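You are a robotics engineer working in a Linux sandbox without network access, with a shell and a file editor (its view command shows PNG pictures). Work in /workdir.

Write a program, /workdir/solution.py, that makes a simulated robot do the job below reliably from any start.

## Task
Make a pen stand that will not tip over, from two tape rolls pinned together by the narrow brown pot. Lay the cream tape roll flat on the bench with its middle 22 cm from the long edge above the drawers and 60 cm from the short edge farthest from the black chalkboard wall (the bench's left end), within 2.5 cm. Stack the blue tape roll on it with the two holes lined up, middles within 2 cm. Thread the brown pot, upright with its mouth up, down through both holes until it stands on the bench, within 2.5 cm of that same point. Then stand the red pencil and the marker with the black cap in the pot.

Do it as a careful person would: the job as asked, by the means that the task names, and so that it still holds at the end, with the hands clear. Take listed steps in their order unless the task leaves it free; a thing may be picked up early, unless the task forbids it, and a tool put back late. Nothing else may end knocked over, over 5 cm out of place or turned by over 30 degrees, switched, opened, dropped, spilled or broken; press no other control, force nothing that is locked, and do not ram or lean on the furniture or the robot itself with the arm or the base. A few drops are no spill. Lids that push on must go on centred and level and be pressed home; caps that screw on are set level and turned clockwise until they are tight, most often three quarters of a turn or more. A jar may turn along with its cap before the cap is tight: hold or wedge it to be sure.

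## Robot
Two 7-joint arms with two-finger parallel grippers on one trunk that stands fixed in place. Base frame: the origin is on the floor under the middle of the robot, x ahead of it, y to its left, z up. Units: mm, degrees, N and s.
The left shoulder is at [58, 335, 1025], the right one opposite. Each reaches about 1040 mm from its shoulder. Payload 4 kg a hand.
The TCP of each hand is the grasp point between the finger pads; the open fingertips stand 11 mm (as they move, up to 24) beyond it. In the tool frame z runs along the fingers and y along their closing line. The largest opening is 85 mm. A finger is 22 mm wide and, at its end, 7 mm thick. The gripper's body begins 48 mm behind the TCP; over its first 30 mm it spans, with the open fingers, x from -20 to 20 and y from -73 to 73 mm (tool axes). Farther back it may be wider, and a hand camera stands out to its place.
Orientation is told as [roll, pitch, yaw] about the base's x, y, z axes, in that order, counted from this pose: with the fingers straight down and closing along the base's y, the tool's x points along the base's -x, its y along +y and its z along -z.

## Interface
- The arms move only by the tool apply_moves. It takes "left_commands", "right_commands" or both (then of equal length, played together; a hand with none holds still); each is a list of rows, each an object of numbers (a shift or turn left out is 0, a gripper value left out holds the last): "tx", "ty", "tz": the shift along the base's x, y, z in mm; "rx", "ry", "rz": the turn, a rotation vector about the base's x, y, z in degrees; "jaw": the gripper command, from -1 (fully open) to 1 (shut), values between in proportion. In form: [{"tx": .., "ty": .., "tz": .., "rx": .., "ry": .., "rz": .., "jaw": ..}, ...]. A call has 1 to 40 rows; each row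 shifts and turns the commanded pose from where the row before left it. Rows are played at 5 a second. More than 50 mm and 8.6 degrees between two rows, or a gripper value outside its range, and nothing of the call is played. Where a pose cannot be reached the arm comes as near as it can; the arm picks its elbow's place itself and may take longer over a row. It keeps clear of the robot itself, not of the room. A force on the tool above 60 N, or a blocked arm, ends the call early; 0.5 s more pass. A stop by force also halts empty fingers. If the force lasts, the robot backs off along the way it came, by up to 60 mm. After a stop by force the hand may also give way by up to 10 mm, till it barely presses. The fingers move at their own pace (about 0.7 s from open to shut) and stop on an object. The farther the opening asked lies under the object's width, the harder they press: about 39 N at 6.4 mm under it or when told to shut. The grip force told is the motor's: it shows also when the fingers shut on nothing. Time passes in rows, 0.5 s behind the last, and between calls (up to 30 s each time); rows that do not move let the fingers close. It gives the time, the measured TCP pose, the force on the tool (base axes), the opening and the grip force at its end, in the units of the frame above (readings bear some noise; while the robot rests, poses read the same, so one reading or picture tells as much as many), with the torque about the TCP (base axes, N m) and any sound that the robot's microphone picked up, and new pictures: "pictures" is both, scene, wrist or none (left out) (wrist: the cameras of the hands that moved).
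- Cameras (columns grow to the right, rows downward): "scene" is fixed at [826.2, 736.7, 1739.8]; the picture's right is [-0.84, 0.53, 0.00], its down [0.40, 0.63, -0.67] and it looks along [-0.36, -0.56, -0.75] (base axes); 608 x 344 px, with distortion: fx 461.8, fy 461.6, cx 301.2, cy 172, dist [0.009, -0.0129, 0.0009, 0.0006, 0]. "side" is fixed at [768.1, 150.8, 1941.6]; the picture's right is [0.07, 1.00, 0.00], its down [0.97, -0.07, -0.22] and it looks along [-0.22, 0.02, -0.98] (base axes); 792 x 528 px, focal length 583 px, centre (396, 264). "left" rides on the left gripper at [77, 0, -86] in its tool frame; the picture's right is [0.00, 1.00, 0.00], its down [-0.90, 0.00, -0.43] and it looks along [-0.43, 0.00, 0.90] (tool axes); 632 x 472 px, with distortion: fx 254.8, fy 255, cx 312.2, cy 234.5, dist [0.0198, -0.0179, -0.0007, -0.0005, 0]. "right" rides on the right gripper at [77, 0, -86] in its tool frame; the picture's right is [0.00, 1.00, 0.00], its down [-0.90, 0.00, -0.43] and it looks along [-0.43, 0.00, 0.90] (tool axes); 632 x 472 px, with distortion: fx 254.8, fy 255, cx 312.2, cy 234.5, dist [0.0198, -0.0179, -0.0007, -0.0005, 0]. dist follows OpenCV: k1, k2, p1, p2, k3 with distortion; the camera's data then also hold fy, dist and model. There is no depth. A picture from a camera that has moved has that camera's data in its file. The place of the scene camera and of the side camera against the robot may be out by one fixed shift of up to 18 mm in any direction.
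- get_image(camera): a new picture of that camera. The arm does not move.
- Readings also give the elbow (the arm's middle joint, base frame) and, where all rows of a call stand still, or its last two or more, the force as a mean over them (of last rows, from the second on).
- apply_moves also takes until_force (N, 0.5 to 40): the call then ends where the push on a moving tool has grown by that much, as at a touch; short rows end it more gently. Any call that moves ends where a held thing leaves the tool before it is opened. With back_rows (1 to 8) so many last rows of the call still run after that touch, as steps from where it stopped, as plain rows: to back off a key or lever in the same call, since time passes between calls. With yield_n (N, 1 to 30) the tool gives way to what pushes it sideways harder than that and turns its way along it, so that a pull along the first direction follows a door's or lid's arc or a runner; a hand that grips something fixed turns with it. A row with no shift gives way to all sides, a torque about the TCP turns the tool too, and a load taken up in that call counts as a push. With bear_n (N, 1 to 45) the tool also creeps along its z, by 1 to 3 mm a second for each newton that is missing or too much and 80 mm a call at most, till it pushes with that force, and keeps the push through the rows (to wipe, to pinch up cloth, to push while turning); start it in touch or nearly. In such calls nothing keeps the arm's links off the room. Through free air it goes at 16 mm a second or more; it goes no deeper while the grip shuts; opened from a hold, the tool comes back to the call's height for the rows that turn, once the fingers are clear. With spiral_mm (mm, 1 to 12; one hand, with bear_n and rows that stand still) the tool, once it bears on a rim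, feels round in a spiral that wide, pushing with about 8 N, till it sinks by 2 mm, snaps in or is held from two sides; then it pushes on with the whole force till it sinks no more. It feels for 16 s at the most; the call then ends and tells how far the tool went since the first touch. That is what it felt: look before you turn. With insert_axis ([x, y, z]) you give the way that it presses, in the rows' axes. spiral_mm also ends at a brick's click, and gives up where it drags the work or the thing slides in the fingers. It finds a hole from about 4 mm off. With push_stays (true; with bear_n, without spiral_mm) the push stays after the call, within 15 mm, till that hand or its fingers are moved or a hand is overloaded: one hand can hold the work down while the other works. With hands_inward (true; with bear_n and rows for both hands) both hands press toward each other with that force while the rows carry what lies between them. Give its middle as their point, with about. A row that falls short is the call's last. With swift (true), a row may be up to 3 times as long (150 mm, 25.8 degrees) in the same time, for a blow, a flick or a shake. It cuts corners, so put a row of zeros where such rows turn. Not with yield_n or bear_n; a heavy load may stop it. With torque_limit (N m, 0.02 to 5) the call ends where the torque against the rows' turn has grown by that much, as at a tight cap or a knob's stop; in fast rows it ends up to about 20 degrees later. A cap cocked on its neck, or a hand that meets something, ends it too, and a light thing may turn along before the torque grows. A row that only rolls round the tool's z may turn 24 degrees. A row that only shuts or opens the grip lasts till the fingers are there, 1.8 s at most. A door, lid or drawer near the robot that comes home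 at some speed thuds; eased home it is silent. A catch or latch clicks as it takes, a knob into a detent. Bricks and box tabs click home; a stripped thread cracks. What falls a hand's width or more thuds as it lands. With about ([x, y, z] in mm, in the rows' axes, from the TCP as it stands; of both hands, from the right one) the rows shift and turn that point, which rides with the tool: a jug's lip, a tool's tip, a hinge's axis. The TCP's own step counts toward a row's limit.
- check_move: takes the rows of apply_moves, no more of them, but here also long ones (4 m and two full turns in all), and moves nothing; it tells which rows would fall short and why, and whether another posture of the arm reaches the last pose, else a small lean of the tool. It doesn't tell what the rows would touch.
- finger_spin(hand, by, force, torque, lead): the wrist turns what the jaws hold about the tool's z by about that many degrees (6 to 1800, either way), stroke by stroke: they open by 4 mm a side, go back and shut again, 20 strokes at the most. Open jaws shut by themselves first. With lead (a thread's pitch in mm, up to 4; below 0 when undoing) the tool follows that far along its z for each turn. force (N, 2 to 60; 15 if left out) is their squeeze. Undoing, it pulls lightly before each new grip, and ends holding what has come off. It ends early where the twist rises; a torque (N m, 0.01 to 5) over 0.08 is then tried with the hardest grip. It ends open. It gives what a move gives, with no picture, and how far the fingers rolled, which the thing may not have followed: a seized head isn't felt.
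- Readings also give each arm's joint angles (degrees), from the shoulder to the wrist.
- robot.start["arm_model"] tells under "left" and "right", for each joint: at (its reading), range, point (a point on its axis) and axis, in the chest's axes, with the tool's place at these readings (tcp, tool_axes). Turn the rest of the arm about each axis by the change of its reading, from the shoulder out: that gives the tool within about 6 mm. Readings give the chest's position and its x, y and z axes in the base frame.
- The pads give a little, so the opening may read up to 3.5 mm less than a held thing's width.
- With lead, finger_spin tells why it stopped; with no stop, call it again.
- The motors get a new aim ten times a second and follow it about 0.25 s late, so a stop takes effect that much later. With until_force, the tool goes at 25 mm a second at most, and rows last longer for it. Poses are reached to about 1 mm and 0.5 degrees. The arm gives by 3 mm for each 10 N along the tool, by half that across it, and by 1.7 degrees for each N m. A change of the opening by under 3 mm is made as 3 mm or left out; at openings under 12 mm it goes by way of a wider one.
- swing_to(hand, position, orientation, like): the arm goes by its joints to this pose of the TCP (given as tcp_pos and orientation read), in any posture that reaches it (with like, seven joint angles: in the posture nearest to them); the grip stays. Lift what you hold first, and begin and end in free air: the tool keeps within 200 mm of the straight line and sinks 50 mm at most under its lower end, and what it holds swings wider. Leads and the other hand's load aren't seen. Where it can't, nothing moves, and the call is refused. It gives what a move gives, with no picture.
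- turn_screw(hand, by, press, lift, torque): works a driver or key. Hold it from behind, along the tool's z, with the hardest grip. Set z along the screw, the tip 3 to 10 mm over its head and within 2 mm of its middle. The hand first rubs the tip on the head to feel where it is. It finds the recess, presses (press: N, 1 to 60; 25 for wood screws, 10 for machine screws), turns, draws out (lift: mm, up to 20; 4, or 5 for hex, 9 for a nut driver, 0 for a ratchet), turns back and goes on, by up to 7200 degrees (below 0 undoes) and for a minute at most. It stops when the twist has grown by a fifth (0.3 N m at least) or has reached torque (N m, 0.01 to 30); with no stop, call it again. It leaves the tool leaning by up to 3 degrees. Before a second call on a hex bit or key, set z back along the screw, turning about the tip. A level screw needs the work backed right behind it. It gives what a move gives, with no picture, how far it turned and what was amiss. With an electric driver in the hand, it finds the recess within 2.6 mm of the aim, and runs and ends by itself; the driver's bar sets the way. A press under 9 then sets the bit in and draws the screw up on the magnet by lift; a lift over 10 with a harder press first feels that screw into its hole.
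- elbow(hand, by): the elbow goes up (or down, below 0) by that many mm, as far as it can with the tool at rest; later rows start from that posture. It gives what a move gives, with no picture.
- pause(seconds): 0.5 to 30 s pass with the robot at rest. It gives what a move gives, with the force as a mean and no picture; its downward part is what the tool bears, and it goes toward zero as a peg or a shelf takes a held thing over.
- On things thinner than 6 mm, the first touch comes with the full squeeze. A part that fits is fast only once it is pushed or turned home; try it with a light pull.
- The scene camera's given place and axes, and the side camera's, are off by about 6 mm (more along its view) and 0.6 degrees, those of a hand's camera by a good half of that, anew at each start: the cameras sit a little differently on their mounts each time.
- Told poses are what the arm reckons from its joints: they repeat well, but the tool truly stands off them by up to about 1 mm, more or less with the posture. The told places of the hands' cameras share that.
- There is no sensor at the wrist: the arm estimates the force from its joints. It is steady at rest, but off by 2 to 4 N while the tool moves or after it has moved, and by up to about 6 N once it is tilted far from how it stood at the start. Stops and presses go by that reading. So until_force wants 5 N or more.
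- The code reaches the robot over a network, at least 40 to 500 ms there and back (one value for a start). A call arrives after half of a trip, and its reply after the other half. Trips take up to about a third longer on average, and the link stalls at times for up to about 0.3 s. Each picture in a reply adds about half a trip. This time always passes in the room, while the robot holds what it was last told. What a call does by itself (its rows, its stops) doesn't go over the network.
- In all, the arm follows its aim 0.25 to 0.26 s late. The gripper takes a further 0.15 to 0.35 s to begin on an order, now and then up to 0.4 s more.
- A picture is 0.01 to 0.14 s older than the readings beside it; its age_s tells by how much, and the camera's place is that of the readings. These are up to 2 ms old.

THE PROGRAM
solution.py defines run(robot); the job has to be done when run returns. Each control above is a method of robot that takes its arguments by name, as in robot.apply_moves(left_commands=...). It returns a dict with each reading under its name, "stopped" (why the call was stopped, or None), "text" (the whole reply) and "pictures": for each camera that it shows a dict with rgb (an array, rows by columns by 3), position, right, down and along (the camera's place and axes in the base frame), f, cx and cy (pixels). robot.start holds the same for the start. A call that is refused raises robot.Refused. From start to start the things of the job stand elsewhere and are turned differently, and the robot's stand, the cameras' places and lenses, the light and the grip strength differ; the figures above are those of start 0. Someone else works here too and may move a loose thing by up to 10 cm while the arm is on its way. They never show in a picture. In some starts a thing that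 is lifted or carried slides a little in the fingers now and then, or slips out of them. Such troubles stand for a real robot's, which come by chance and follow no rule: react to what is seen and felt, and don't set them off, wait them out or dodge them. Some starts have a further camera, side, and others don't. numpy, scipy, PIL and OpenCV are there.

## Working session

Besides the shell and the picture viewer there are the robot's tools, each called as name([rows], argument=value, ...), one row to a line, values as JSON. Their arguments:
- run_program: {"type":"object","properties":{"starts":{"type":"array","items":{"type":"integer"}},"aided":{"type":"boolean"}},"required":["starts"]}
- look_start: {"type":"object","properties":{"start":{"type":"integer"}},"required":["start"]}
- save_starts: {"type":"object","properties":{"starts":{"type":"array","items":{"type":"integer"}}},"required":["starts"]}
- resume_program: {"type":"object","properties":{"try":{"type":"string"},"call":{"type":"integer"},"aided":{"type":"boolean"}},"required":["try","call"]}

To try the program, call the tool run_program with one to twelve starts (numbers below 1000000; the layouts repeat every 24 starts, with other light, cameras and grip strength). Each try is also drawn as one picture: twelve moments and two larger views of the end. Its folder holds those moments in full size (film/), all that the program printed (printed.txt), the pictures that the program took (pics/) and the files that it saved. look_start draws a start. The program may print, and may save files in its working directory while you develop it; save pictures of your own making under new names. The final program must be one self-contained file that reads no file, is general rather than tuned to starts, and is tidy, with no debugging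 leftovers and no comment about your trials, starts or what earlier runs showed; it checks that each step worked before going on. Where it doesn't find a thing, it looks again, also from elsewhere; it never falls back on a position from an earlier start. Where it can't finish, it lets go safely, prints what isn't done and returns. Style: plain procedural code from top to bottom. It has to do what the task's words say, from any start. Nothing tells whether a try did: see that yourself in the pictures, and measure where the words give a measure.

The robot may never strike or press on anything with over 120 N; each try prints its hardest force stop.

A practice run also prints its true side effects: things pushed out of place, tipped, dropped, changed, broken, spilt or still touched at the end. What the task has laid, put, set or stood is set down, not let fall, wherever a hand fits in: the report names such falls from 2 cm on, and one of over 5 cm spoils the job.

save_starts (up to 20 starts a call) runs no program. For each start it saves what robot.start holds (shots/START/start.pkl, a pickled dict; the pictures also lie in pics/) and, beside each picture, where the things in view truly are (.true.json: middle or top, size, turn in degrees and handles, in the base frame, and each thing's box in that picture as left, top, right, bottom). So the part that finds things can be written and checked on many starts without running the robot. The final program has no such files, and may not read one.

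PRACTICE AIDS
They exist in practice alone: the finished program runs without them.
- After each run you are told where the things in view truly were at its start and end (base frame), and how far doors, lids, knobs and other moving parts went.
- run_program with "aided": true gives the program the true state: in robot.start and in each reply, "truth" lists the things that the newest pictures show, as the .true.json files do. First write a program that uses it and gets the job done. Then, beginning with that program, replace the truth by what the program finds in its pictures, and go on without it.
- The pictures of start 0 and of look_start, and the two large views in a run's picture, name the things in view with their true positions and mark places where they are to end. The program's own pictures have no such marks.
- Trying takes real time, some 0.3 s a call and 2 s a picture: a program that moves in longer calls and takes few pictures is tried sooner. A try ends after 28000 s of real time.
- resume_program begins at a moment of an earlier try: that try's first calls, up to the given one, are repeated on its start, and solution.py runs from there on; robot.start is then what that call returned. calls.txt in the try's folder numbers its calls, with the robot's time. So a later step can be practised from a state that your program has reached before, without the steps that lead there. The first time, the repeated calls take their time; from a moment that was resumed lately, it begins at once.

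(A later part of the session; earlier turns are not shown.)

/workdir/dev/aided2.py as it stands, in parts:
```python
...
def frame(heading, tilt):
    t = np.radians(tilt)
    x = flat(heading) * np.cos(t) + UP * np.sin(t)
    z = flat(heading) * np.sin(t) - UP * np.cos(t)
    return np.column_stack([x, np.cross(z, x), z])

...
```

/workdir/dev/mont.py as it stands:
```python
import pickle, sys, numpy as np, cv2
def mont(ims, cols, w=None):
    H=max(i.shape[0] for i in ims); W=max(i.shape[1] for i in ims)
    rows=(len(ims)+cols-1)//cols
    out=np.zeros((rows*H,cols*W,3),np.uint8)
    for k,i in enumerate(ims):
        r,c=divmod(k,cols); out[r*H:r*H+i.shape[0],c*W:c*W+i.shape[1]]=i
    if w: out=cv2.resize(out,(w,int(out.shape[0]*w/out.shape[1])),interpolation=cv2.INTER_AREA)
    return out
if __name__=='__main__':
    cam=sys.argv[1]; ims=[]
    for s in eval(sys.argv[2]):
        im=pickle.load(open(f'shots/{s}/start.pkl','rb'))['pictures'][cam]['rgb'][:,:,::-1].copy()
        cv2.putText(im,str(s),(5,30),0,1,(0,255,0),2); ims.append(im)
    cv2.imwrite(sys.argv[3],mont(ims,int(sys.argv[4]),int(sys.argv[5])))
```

View /workdir/dev/m1.png

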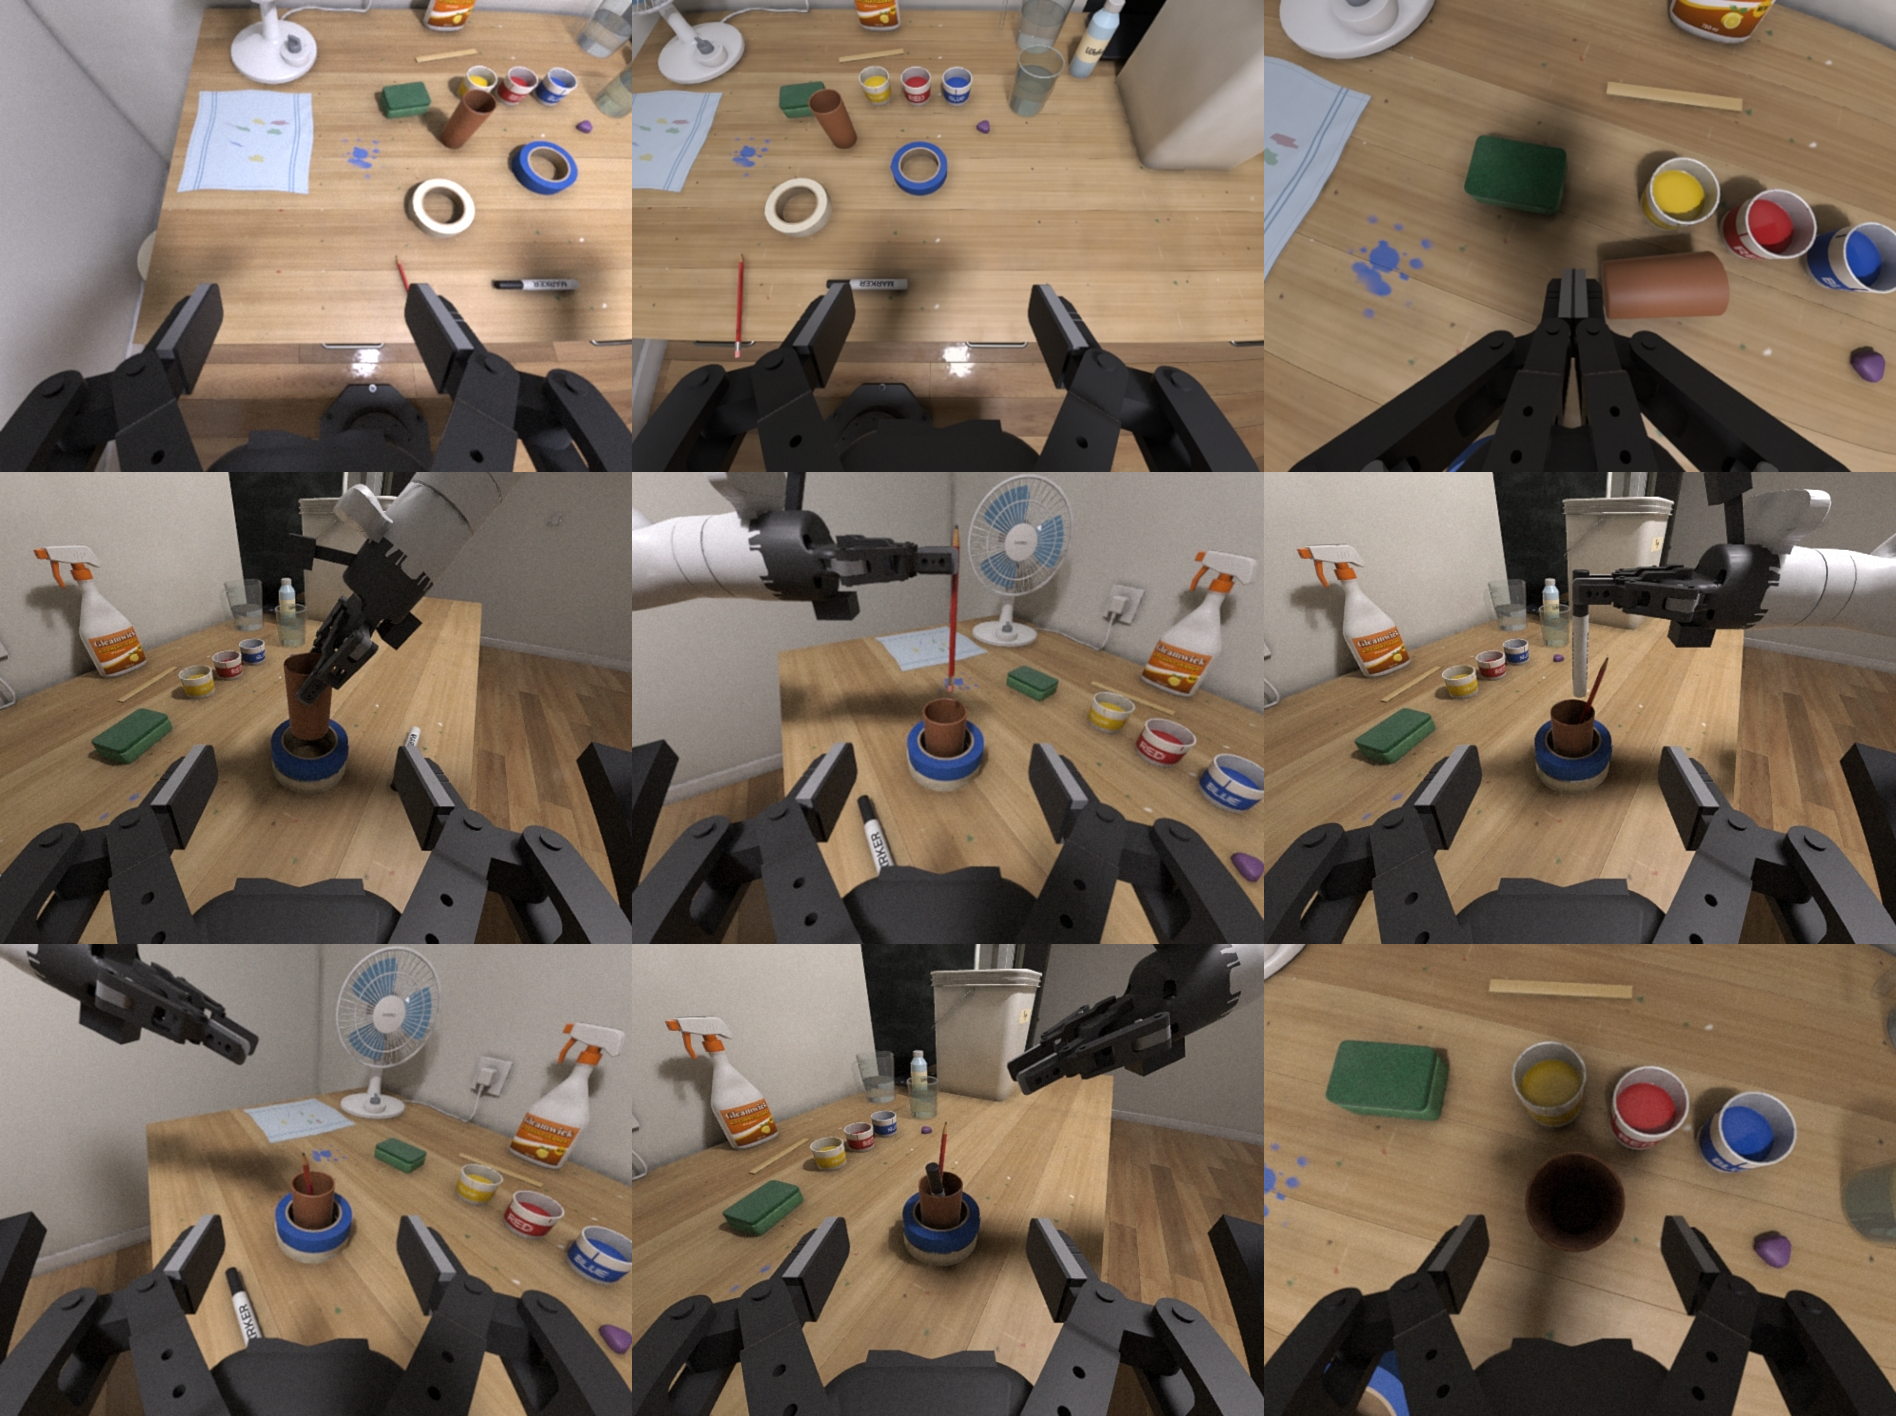

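```bash
cd /workdir; cat > dev/p1.py <<'E'
"""Build a pen stand from two tape rolls and a pot, then stand a pencil and a marker in it.

Every thing of the job is a cylinder, and its pose is a pair (centre, axis) in the base frame.
Lengths are in mm, angles in degrees, forces in N.
"""
from itertools import product
from types import SimpleNamespace

import cv2
import numpy as np
from scipy import ndimage
from scipy.spatial.transform import Rotation

HANDS = ("left", "right")
SIDE = {"left": 1, "right": -1}
OTHER = {"left": "right", "right": "left"}
UP = np.array([0.0, 0.0, 1.0])

FROM_FRONT_EDGE, FROM_LEFT_END = 220.0, 600.0

CREAM, BLUE, POT, PENCIL, MARKER = "cream roll", "blue roll", "brown pot", "red pencil", "marker"
ROLLS, PENS = (CREAM, BLUE), (PENCIL, MARKER)
STEPS = (CREAM, BLUE, POT, PENCIL, MARKER)
RADIUS = {CREAM: 56.0, BLUE: 56.0, POT: 30.0, PENCIL: 4.0, MARKER: 8.5}
LENGTH = {CREAM: 25.0, BLUE: 25.0, POT: 100.0, PENCIL: 172.0, MARKER: 138.5}
COLOURED_LENGTH = {**LENGTH, PENCIL: 140.0}
HOLE_RADIUS, TAPE_INNER_RADIUS = 38.0, 41.0
POT_BORE, POT_FLOOR = 26.5, 4.0

FULL_OPENING = 85.0
UPPER_ARM, FOREARM, WRIST_TO_TCP = 421.0, 314.0, 309.5


# ---------------------------------------------------------------- geometry

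def unit(v):
    return v / np.maximum(np.linalg.norm(v, axis=-1, keepdims=True), 1e-9)


def level(heading):
    """The horizontal unit vector with this heading."""
    return np.array([np.cos(np.radians(heading)), np.sin(np.radians(heading)), 0.0])


def bearing(v):
    return np.degrees(np.arctan2(v[1], v[0]))


def wrap(angle):
    return (angle + 180.0) % 360.0 - 180.0


def apart(a, b):
    """Horizontal distance."""
    return np.linalg.norm((a - b)[..., :2], axis=-1)


def lean(axis):
    """Angle between an axis and the vertical, 0 to 90."""
    return np.degrees(np.arccos(min(1.0, abs(axis[2]))))


def ramp(x, low, high):
    return np.clip((x - low) / (high - low), 0.0, 1.0)


def fingertip(opening):
    """How far the fingertips stand beyond the TCP."""
    return np.sqrt(57.0 ** 2 - (opening / 2 - 6.3) ** 2) - 33.0


def hand_parts(opening):
    """Corners of convex parts that enclose the hand, in the tool frame; the fingers come first."""
    def section(xs, ys, z):
        return [(x, y, z) for x in xs for y in ys]

    half, tip = opening / 2, fingertip(opening)
    parts = []
    for s in (1, -1):
        joint = section((-14, 14), (s * (half - 3), s * (half + 24)), tip - 42)
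        parts.append(section((-11, 11), (s * half, s * (half + 7)), tip)
                     + section((-11, 11), (s * half, s * (half + 12)), tip - 38))
        parts.append(joint + section((-20, 20), (s * 3, s * 73), -75))
    parts.append(section((-20, 20), (-35, 35), -48) + section((-38, 38), (-42, 42), -78))
    parts.append(section((-38, 38), (-42, 42), -78) + section((-47, 47), (-47, 47), -WRIST_TO_TCP))
    parts.append(section((-68, -35), (-22, 22), -98) + section((-68, -35), (-22, 22), -140))
    parts.append(section((55, 100), (-24, 24), -78) + section((35, 100), (-45, 45), -200))
    return np.array(parts, float)


def tool_pose(reading, hand):
    """Position and axes (as columns) of a hand's TCP."""
    turn = Rotation.from_euler("xyz", reading[hand + "_orientation"], degrees=True).as_matrix()
    return np.array(reading[hand + "_tcp_pos"], float), turn @ np.diag([-1.0, 1.0, -1.0])


# ---------------------------------------------------------------- pictures

def project(view, points):
    """Pixel coordinates of points; those behind the camera fall far outside the picture."""
    local = (points - view["eye"]) @ view["axes"]
    depth = np.maximum(local[..., 2], 1.0)
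    x, y = np.clip(local[..., 0] / depth, -9, 9), np.clip(local[..., 1] / depth, -9, 9)
    k1, k2, p1, p2 = view["dist"][:4]
    r2 = np.minimum(x * x + y * y, 2.6)
    gain = 1 + k1 * r2 + k2 * r2 * r2
    u = x * gain + 2 * p1 * x * y + p2 * (r2 + 2 * x * x)
    v = y * gain + 2 * p2 * x * y + p1 * (r2 + 2 * y * y)
    return np.stack([view["cx"] + view["f"] * u, view["cy"] + view["fy"] * v], -1) - 0.5


def sample(image, pixels):
    """Image values at a two-dimensional array of pixels, NaN outside the image."""
    return cv2.remap(image, pixels.astype(np.float32), None, cv2.INTER_LINEAR,
                     borderMode=cv2.BORDER_CONSTANT, borderValue=(np.nan,) * 3)


def plane(xs, ys, height):
    return np.stack(np.meshgrid(xs, ys, [height], indexing="ij"), -1)[:, :, 0]


def make_view(cell, camera, picture):
    """A picture with its corrected camera, a mask of the hands, and colours relative to the wood."""
    axes = np.column_stack([picture[k] for k in ("right", "down", "along")])
    view = {"axes": axes, "eye": picture["position"] + axes @ cell.mount.get(camera, np.zeros(3)),
            "f": picture["f"], "fy": picture.get("fy", picture["f"]), "cx": picture["cx"],
            "cy": picture["cy"], "dist": picture.get("dist", np.zeros(5)), "maps": {},
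            "rgb": picture["rgb"].astype(np.float32)}
    hidden = np.zeros(view["rgb"].shape[:2], np.uint8)
    for hand in HANDS:
        position, turn = tool_pose(cell.now, hand)
        parts = hand_parts(np.clip(cell.now[hand + "_gripper_width"], 0, FULL_OPENING))
        for corners in position + parts[:5 if hand == camera else None] @ turn.T:
            if ((corners - view["eye"]) @ axes[:, 2]).min() > 5:
                cv2.fillConvexPoly(hidden, cv2.convexHull(project(view, corners).astype(np.int32)), 1)
    logs = np.log(cv2.GaussianBlur(view["rgb"], (0, 0), 0.7) + 4)
    colour = np.dstack([logs[..., 0] - logs[..., 1], logs[..., 2] - logs[..., 1], logs.mean(2)])
    colour[cv2.dilate(hidden, np.ones((5, 5), np.uint8)) > 0] = np.nan
    ahead = plane(np.arange(cell.front + 30, cell.front + 500, 8), np.arange(-450, 450, 8), cell.top)
    wood = sample(colour, project(view, ahead)).reshape(-1, 3)
    wood = wood[wood[:, 0] - wood[:, 1] > 0.15]
    view["colour"] = colour - (np.median(wood, 0) if len(wood) > 50 else np.nanmedian(colour, (0, 1)))
    return view


def likeness(view, name):
    """Per pixel, from 0 to 1, how well the colour suits a thing."""
    if name not in view["maps"]:
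        red, blue, light = np.moveaxis(view["colour"], 2, 0)
        cool = blue - red
        if name == CREAM:
            value = (0.65 * ramp(cool, 0.06, 0.26) + 0.35 * ramp(light, 0.0, 0.4)) * ramp(cool, 0.85, 0.65)
        elif name == BLUE:
            value = ramp(cool, 0.4, 0.95)
        elif name == POT:
            value = 0.75 * ramp(red, 0.06, 0.24) + 0.25 * ramp(light, -0.3, -1.3) * ramp(cool, 0.7, 0.4)
        elif name == PENCIL:
            value = ramp(red, 0.12, 0.6)
        else:
            value = ramp(cool, 0.12, 0.38) * ramp(cool, 0.9, 0.7)
        view["maps"][name] = np.ascontiguousarray(value, np.float32)
    return view["maps"][name]


def calibrate(view):
    """Shift of a hand camera along its own axes that puts the open fingers where they are seen."""
    position, turn = view["tool"]
    half, tip = FULL_OPENING / 2, fingertip(FULL_OPENING)
    share = np.linspace(0.1, 0.9, 12)[:, None]
    edges = []
    for s in (1, -1):
        corners = np.array([(11, s * (half + 7), tip), (11, s * half, tip), (-11, s * half, tip),
                            (-11, s * half, tip - 36)])
        edges += [a + share * (b - a) for a, b in zip(corners, corners[1:])]
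    return position + np.array(edges) @ turn.T


# ---------------------------------------------------------------- finding things

def outline_contrast(view, name, centres, axes, margin, above):
    """For many poses: summed contrast across the outline, its length seen, and its whole length."""
    radius, half = RADIUS[name], COLOURED_LENGTH[name] / 2
    sight = view["eye"] - centres
    along = (sight * axes).sum(1, keepdims=True)
    front, across = axes * np.where(along < 0, -1.0, 1.0), sight - along * axes
    tangent = np.arccos(np.minimum(1.0, radius / np.linalg.norm(across, axis=1, keepdims=True)))
    e1 = unit(across)
    e2 = np.cross(front, e1)
    arc = np.linspace(0, 1, 5 if name in PENS else 24)
    line = np.linspace(-1, 1, 26 if name in PENS else 12)[1:-1]
    sweep = np.where(np.abs(along) > half, 2 * np.pi, 0.0) - 2 * tangent
    angle = np.hstack([tangent * (2 * arc - 1), tangent + 0 * line, tangent + sweep * arc, -tangent + 0 * line])
    height = np.concatenate([0 * arc - 1, line, 0 * arc + 1, -line])

    def surface(angles, heights, r, h):
        return (centres[:, None] + h * heights[:, None] * front[:, None]
                + r * (np.cos(angles)[..., None] * e1[:, None] + np.sin(angles)[..., None] * e2[:, None]))

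    loops = [(surface(angle, height, max(radius - margin, 0.3 * radius), half - margin),
              surface(angle, height, radius + margin, half + margin))]
    if name in ROLLS:
        circle = np.linspace(0, 2 * np.pi, 36, endpoint=False)
        loops.append([surface(circle, 0 * circle + 1, TAPE_INNER_RADIUS + s * margin, half) for s in (1, -1)])
    sums = np.zeros((3, len(centres)))
    for inside, outside in loops:
        pixels = project(view, inside), project(view, outside)
        step = sample(likeness(view, name), pixels[0]) - sample(likeness(view, name), pixels[1])
        middle = (pixels[0] + pixels[1]) / 2
        length = np.linalg.norm(np.roll(middle, 1, 1) - np.roll(middle, -1, 1), axis=2) / 2
        length = np.minimum(length, 40) * (inside[..., 2] > above)
        sums += [np.nansum(step * length, 1), (np.isfinite(step) * length).sum(1), length.sum(1)]
    return sums


def match(views, name, centres, axes, margin=2.5, above=-np.inf):
    """How well poses agree with the pictures: near 1 for a clear outline, near 0 for none."""
    sums = np.array([outline_contrast(view, name, centres, axes, margin, above) for view in views])
    return sums[:, 0].sum(0) / np.maximum(sums[:, 1].sum(0), 0.5 * sums[:, 2].min(0) + 1)


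def fit(views, name, pose, spread, basis=np.eye(3), pivot=None, above=-np.inf, count=250):
    """The best pose near a guess, and its match, by the cross-entropy method.

    spread holds the likely shifts along and turns about the columns of basis; zeros lock them.
    """
    centre, axis = pose
    pivot = centre if pivot is None else pivot
    spread = np.array(spread, float)
    free = spread > 0
    random = np.random.default_rng(0)

    def poses(offsets):
        moves = np.zeros((len(offsets), 6))
        moves[:, free] = offsets * spread[free]
        turns = Rotation.from_rotvec(moves[:, 3:] @ basis.T, degrees=True)
        return pivot + turns.apply(centre - pivot) + moves[:, :3] @ basis.T, turns.apply(axis)

    mean, covariance = np.zeros(free.sum()), np.eye(free.sum())
    for margin in (6, 6, 5, 4, 3, 2.5, 2.5, 2.5, 2.5):
        offsets = random.multivariate_normal(mean, covariance, count)
        scores = match(views, name, *poses(offsets), margin, above) - 0.004 * (offsets ** 2).sum(1)
        best = offsets[np.argsort(scores)[-20:]]
        mean = best.mean(0)
        covariance = 1.3 * np.cov(best.T) + 0.08 * covariance
    centres, axes = poses(mean[None])
    return (centres[0], axes[0]), match(views, name, centres, axes, above=above)[0]
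E
cat > dev/t_mask.py <<'E'
import sys; sys.path.insert(0,'dev')
from p1 import *
import pickle
from mont import mont
L=pickle.load(open('runs/006_start13/log.pkl','rb'))
ims=[]
for tag,c in [('survey','left'),('ring gripped','left'),('pot gripped','right'),('pot carried','left'),('pen upright','right'),('pen above','left')]:
    r=[r for t,r in L if t==tag and c in r.get('pictures',{})][0]
    cell=SimpleNamespace(mount={},now=r['readings'],front=442,top=850)
    v=make_view(cell,c,r['pictures'][c])
    im=(255*(v['rgb'][:,:,::-1]/255)**0.7).astype(np.uint8).copy()
    m=np.isnan(v['colour'][...,0]).astype(np.uint8)
    cv2.drawContours(im,cv2.findContours(m,cv2.RETR_LIST,cv2.CHAIN_APPROX_NONE)[0],-1,(0,255,0),1)
    ims.append(im)
cv2.imwrite('dev/m1.png',mont(ims,3,1896))
E
python3 dev/t_mask.py
```

```text
(no output)
```

View /workdir/dev/m1.png

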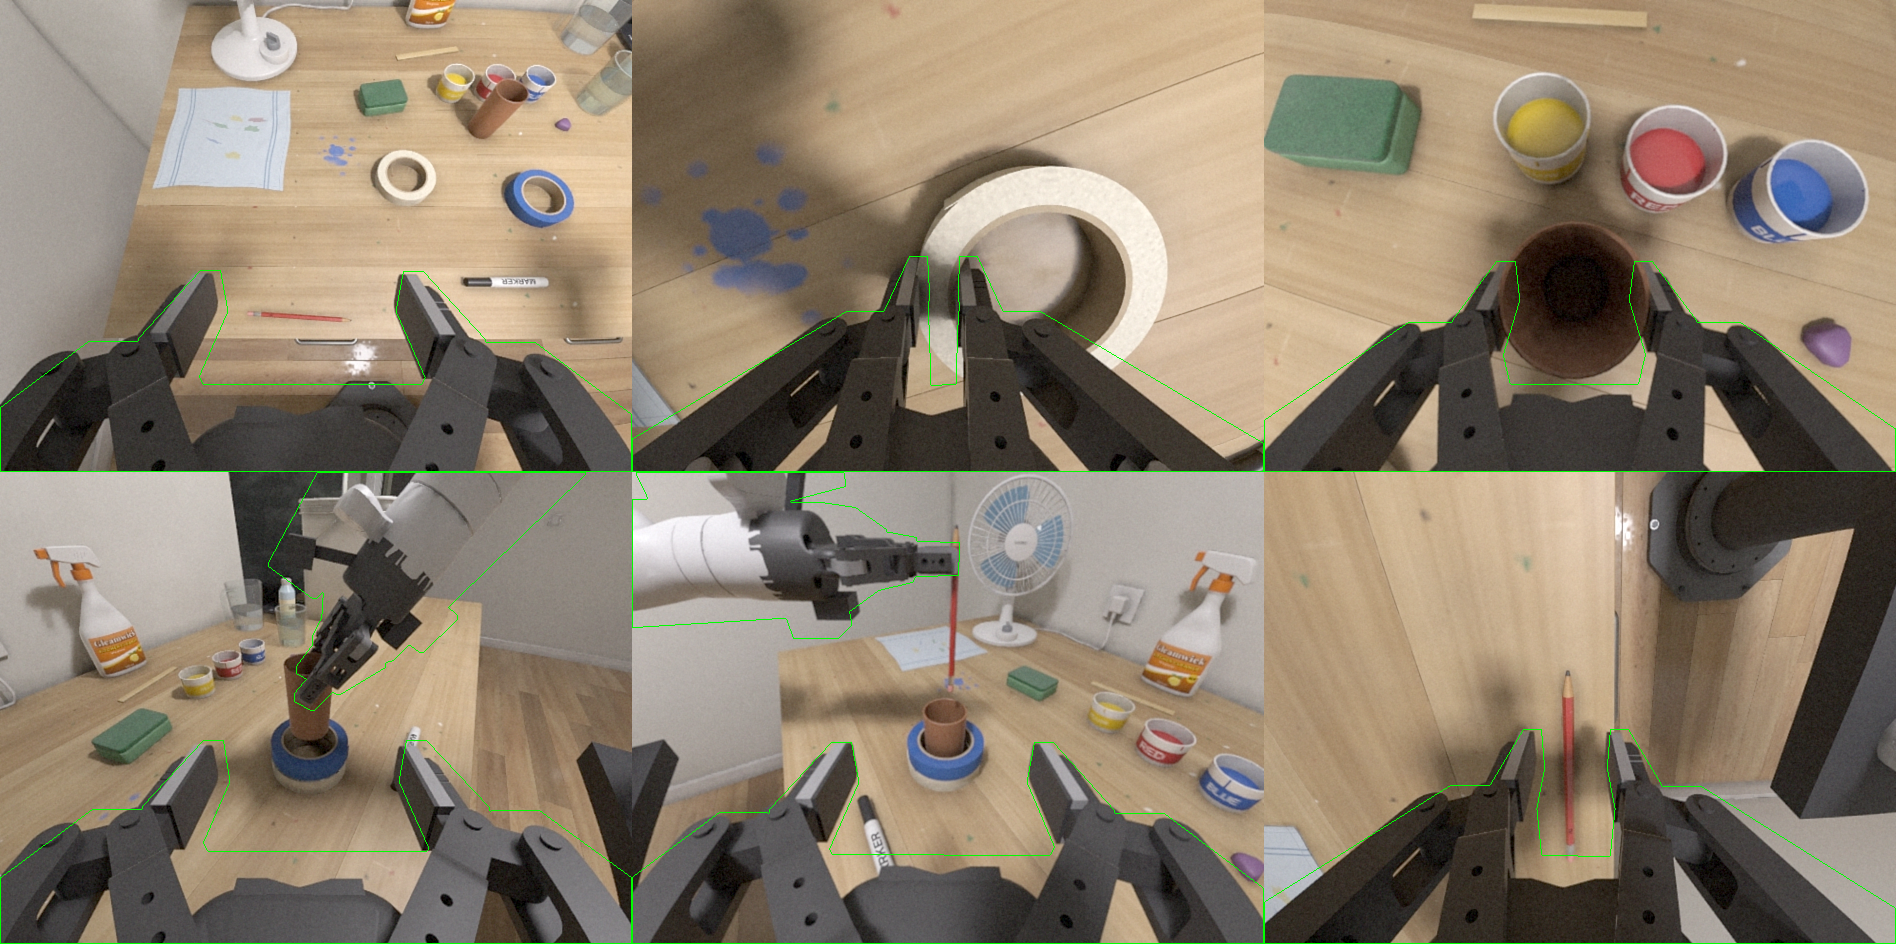

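```bash
cd /workdir; ls; ls dev; cat dev/p1.py
```

```text
dev
pics
runs
shots
solution.py
start0
aided1.py
aided2.py
colstat.py
data.py
logmont.py
m1.png
m2.png
mont.py
p1.py
summ.py
t_mask.py
track.py
"""Build a pen stand from two tape rolls and a pot, then stand a pencil and a marker in it.

Every thing of the job is a cylinder, and its pose is a pair (centre, axis) in the base frame.
Lengths are in mm, angles in degrees, forces in N.
"""
from itertools import product
from types import SimpleNamespace

import cv2
import numpy as np
from scipy import ndimage
from scipy.spatial.transform import Rotation

HANDS = ("left", "right")
SIDE = {"left": 1, "right": -1}
OTHER = {"left": "right", "right": "left"}
UP = np.array([0.0, 0.0, 1.0])

FROM_FRONT_EDGE, FROM_LEFT_END = 220.0, 600.0

CREAM, BLUE, POT, PENCIL, MARKER = "cream roll", "blue roll", "brown pot", "red pencil", "marker"
ROLLS, PENS = (CREAM, BLUE), (PENCIL, MARKER)
STEPS = (CREAM, BLUE, POT, PENCIL, MARKER)
RADIUS = {CREAM: 56.0, BLUE: 56.0, POT: 30.0, PENCIL: 4.0, MARKER: 8.5}
LENGTH = {CREAM: 25.0, BLUE: 25.0, POT: 100.0, PENCIL: 172.0, MARKER: 138.5}
COLOURED_LENGTH = {**LENGTH, PENCIL: 140.0}
HOLE_RADIUS, TAPE_INNER_RADIUS = 38.0, 41.0
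POT_BORE, POT_FLOOR = 26.5, 4.0

FULL_OPENING = 85.0
UPPER_ARM, FOREARM, WRIST_TO_TCP = 421.0, 314.0, 309.5


# ---------------------------------------------------------------- geometry

def unit(v):
    return v / np.maximum(np.linalg.norm(v, axis=-1, keepdims=True), 1e-9)


def level(heading):
    """The horizontal unit vector with this heading."""
    return np.array([np.cos(np.radians(heading)), np.sin(np.radians(heading)), 0.0])


def bearing(v):
    return np.degrees(np.arctan2(v[1], v[0]))


def wrap(angle):
    return (angle + 180.0) % 360.0 - 180.0


def apart(a, b):
    """Horizontal distance."""
    return np.linalg.norm((a - b)[..., :2], axis=-1)


def lean(axis):
    """Angle between an axis and the vertical, 0 to 90."""
    return np.degrees(np.arccos(min(1.0, abs(axis[2]))))


def ramp(x, low, high):
    return np.clip((x - low) / (high - low), 0.0, 1.0)


def fingertip(opening):
    """How far the fingertips stand beyond the TCP."""
    return np.sqrt(57.0 ** 2 - (opening / 2 - 6.3) ** 2) - 33.0


def hand_parts(opening):
    """Corners of convex parts that enclose the hand, in the tool frame; the fingers come first."""
    def section(xs, ys, z):
        return [(x, y, z) for x in xs for y in ys]

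    half, tip = opening / 2, fingertip(opening)
    parts = []
    for s in (1, -1):
        joint = section((-14, 14), (s * (half - 3), s * (half + 24)), tip - 42)
        parts.append(section((-11, 11), (s * half, s * (half + 7)), tip)
                     + section((-11, 11), (s * half, s * (half + 12)), tip - 38))
        parts.append(joint + section((-20, 20), (s * 3, s * 73), -75))
    parts.append(section((-20, 20), (-35, 35), -48) + section((-38, 38), (-42, 42), -78))
    parts.append(section((-38, 38), (-42, 42), -78) + section((-47, 47), (-47, 47), -WRIST_TO_TCP))
    parts.append(section((-68, -35), (-22, 22), -98) + section((-68, -35), (-22, 22), -140))
    parts.append(section((55, 100), (-24, 24), -78) + section((35, 100), (-45, 45), -200))
    return np.array(parts, float)


def tool_pose(reading, hand):
    """Position and axes (as columns) of a hand's TCP."""
    turn = Rotation.from_euler("xyz", reading[hand + "_orientation"], degrees=True).as_matrix()
    return np.array(reading[hand + "_tcp_pos"], float), turn @ np.diag([-1.0, 1.0, -1.0])


# ---------------------------------------------------------------- pictures

def project(view, points):
    """Pixel coordinates of points; those behind the camera fall far outside the picture."""
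    local = (points - view["eye"]) @ view["axes"]
    depth = np.maximum(local[..., 2], 1.0)
    x, y = np.clip(local[..., 0] / depth, -9, 9), np.clip(local[..., 1] / depth, -9, 9)
    k1, k2, p1, p2 = view["dist"][:4]
    r2 = np.minimum(x * x + y * y, 2.6)
    gain = 1 + k1 * r2 + k2 * r2 * r2
    u = x * gain + 2 * p1 * x * y + p2 * (r2 + 2 * x * x)
    v = y * gain + 2 * p2 * x * y + p1 * (r2 + 2 * y * y)
    return np.stack([view["cx"] + view["f"] * u, view["cy"] + view["fy"] * v], -1) - 0.5


def sample(image, pixels):
    """Image values at a two-dimensional array of pixels, NaN outside the image."""
    return cv2.remap(image, pixels.astype(np.float32), None, cv2.INTER_LINEAR,
                     borderMode=cv2.BORDER_CONSTANT, borderValue=(np.nan,) * 3)


def plane(xs, ys, height):
    return np.stack(np.meshgrid(xs, ys, [height], indexing="ij"), -1)[:, :, 0]


def make_view(cell, camera, picture):
    """A picture with its corrected camera, a mask of the hands, and colours relative to the wood."""
    axes = np.column_stack([picture[k] for k in ("right", "down", "along")])
    view = {"axes": axes, "eye": picture["position"] + axes @ cell.mount.get(camera, np.zeros(3)),
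            "f": picture["f"], "fy": picture.get("fy", picture["f"]), "cx": picture["cx"],
            "cy": picture["cy"], "dist": picture.get("dist", np.zeros(5)), "maps": {},
            "rgb": picture["rgb"].astype(np.float32)}
    hidden = np.zeros(view["rgb"].shape[:2], np.uint8)
    for hand in HANDS:
        position, turn = tool_pose(cell.now, hand)
        parts = hand_parts(np.clip(cell.now[hand + "_gripper_width"], 0, FULL_OPENING))
        for corners in position + parts[:5 if hand == camera else None] @ turn.T:
            if ((corners - view["eye"]) @ axes[:, 2]).min() > 5:
                cv2.fillConvexPoly(hidden, cv2.convexHull(project(view, corners).astype(np.int32)), 1)
    logs = np.log(cv2.GaussianBlur(view["rgb"], (0, 0), 0.7) + 4)
    colour = np.dstack([logs[..., 0] - logs[..., 1], logs[..., 2] - logs[..., 1], logs.mean(2)])
    colour[cv2.dilate(hidden, np.ones((5, 5), np.uint8)) > 0] = np.nan
    ahead = plane(np.arange(cell.front + 30, cell.front + 500, 8), np.arange(-450, 450, 8), cell.top)
    wood = sample(colour, project(view, ahead)).reshape(-1, 3)
    wood = wood[wood[:, 0] - wood[:, 1] > 0.15]
    view["colour"] = colour - (np.median(wood, 0) if len(wood) > 50 else np.nanmedian(colour, (0, 1)))
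    return view


def likeness(view, name):
    """Per pixel, from 0 to 1, how well the colour suits a thing."""
    if name not in view["maps"]:
        red, blue, light = np.moveaxis(view["colour"], 2, 0)
        cool = blue - red
        if name == CREAM:
            value = (0.65 * ramp(cool, 0.06, 0.26) + 0.35 * ramp(light, 0.0, 0.4)) * ramp(cool, 0.85, 0.65)
        elif name == BLUE:
            value = ramp(cool, 0.4, 0.95)
        elif name == POT:
            value = 0.75 * ramp(red, 0.06, 0.24) + 0.25 * ramp(light, -0.3, -1.3) * ramp(cool, 0.7, 0.4)
        elif name == PENCIL:
            value = ramp(red, 0.12, 0.6)
        else:
            value = ramp(cool, 0.12, 0.38) * ramp(cool, 0.9, 0.7)
        view["maps"][name] = np.ascontiguousarray(value, np.float32)
    return view["maps"][name]


def calibrate(view):
    """Shift of a hand camera along its own axes that puts the open fingers where they are seen."""
    position, turn = view["tool"]
    half, tip = FULL_OPENING / 2, fingertip(FULL_OPENING)
    share = np.linspace(0.1, 0.9, 12)[:, None]
    edges = []
    for s in (1, -1):
        corners = np.array([(11, s * (half + 7), tip), (11, s * half, tip), (-11, s * half, tip),
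                            (-11, s * half, tip - 36)])
        edges += [a + share * (b - a) for a, b in zip(corners, corners[1:])]
    return position + np.array(edges) @ turn.T


# ---------------------------------------------------------------- finding things

def outline_contrast(view, name, centres, axes, margin, above):
    """For many poses: summed contrast across the outline, its length seen, and its whole length."""
    radius, half = RADIUS[name], COLOURED_LENGTH[name] / 2
    sight = view["eye"] - centres
    along = (sight * axes).sum(1, keepdims=True)
    front, across = axes * np.where(along < 0, -1.0, 1.0), sight - along * axes
    tangent = np.arccos(np.minimum(1.0, radius / np.linalg.norm(across, axis=1, keepdims=True)))
    e1 = unit(across)
    e2 = np.cross(front, e1)
    arc = np.linspace(0, 1, 5 if name in PENS else 24)
    line = np.linspace(-1, 1, 26 if name in PENS else 12)[1:-1]
    sweep = np.where(np.abs(along) > half, 2 * np.pi, 0.0) - 2 * tangent
    angle = np.hstack([tangent * (2 * arc - 1), tangent + 0 * line, tangent + sweep * arc, -tangent + 0 * line])
    height = np.concatenate([0 * arc - 1, line, 0 * arc + 1, -line])

    def surface(angles, heights, r, h):
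        return (centres[:, None] + h * heights[:, None] * front[:, None]
                + r * (np.cos(angles)[..., None] * e1[:, None] + np.sin(angles)[..., None] * e2[:, None]))

    loops = [(surface(angle, height, max(radius - margin, 0.3 * radius), half - margin),
              surface(angle, height, radius + margin, half + margin))]
    if name in ROLLS:
        circle = np.linspace(0, 2 * np.pi, 36, endpoint=False)
        loops.append([surface(circle, 0 * circle + 1, TAPE_INNER_RADIUS + s * margin, half) for s in (1, -1)])
    sums = np.zeros((3, len(centres)))
    for inside, outside in loops:
        pixels = project(view, inside), project(view, outside)
        step = sample(likeness(view, name), pixels[0]) - sample(likeness(view, name), pixels[1])
        middle = (pixels[0] + pixels[1]) / 2
        length = np.linalg.norm(np.roll(middle, 1, 1) - np.roll(middle, -1, 1), axis=2) / 2
        length = np.minimum(length, 40) * (inside[..., 2] > above)
        sums += [np.nansum(step * length, 1), (np.isfinite(step) * length).sum(1), length.sum(1)]
    return sums


def match(views, name, centres, axes, margin=2.5, above=-np.inf):
    """How well poses agree with the pictures: near 1 for a clear outline, near 0 for none."""
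    sums = np.array([outline_contrast(view, name, centres, axes, margin, above) for view in views])
    return sums[:, 0].sum(0) / np.maximum(sums[:, 1].sum(0), 0.5 * sums[:, 2].min(0) + 1)


def fit(views, name, pose, spread, basis=np.eye(3), pivot=None, above=-np.inf, count=250):
    """The best pose near a guess, and its match, by the cross-entropy method.

    spread holds the likely shifts along and turns about the columns of basis; zeros lock them.
    """
    centre, axis = pose
    pivot = centre if pivot is None else pivot
    spread = np.array(spread, float)
    free = spread > 0
    random = np.random.default_rng(0)

    def poses(offsets):
        moves = np.zeros((len(offsets), 6))
        moves[:, free] = offsets * spread[free]
        turns = Rotation.from_rotvec(moves[:, 3:] @ basis.T, degrees=True)
        return pivot + turns.apply(centre - pivot) + moves[:, :3] @ basis.T, turns.apply(axis)

    mean, covariance = np.zeros(free.sum()), np.eye(free.sum())
    for margin in (6, 6, 5, 4, 3, 2.5, 2.5, 2.5, 2.5):
        offsets = random.multivariate_normal(mean, covariance, count)
        scores = match(views, name, *poses(offsets), margin, above) - 0.004 * (offsets ** 2).sum(1)
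        best = offsets[np.argsort(scores)[-20:]]
        mean = best.mean(0)
        covariance = 1.3 * np.cov(best.T) + 0.08 * covariance
    centres, axes = poses(mean[None])
    return (centres[0], axes[0]), match(views, name, centres, axes, above=above)[0]
```

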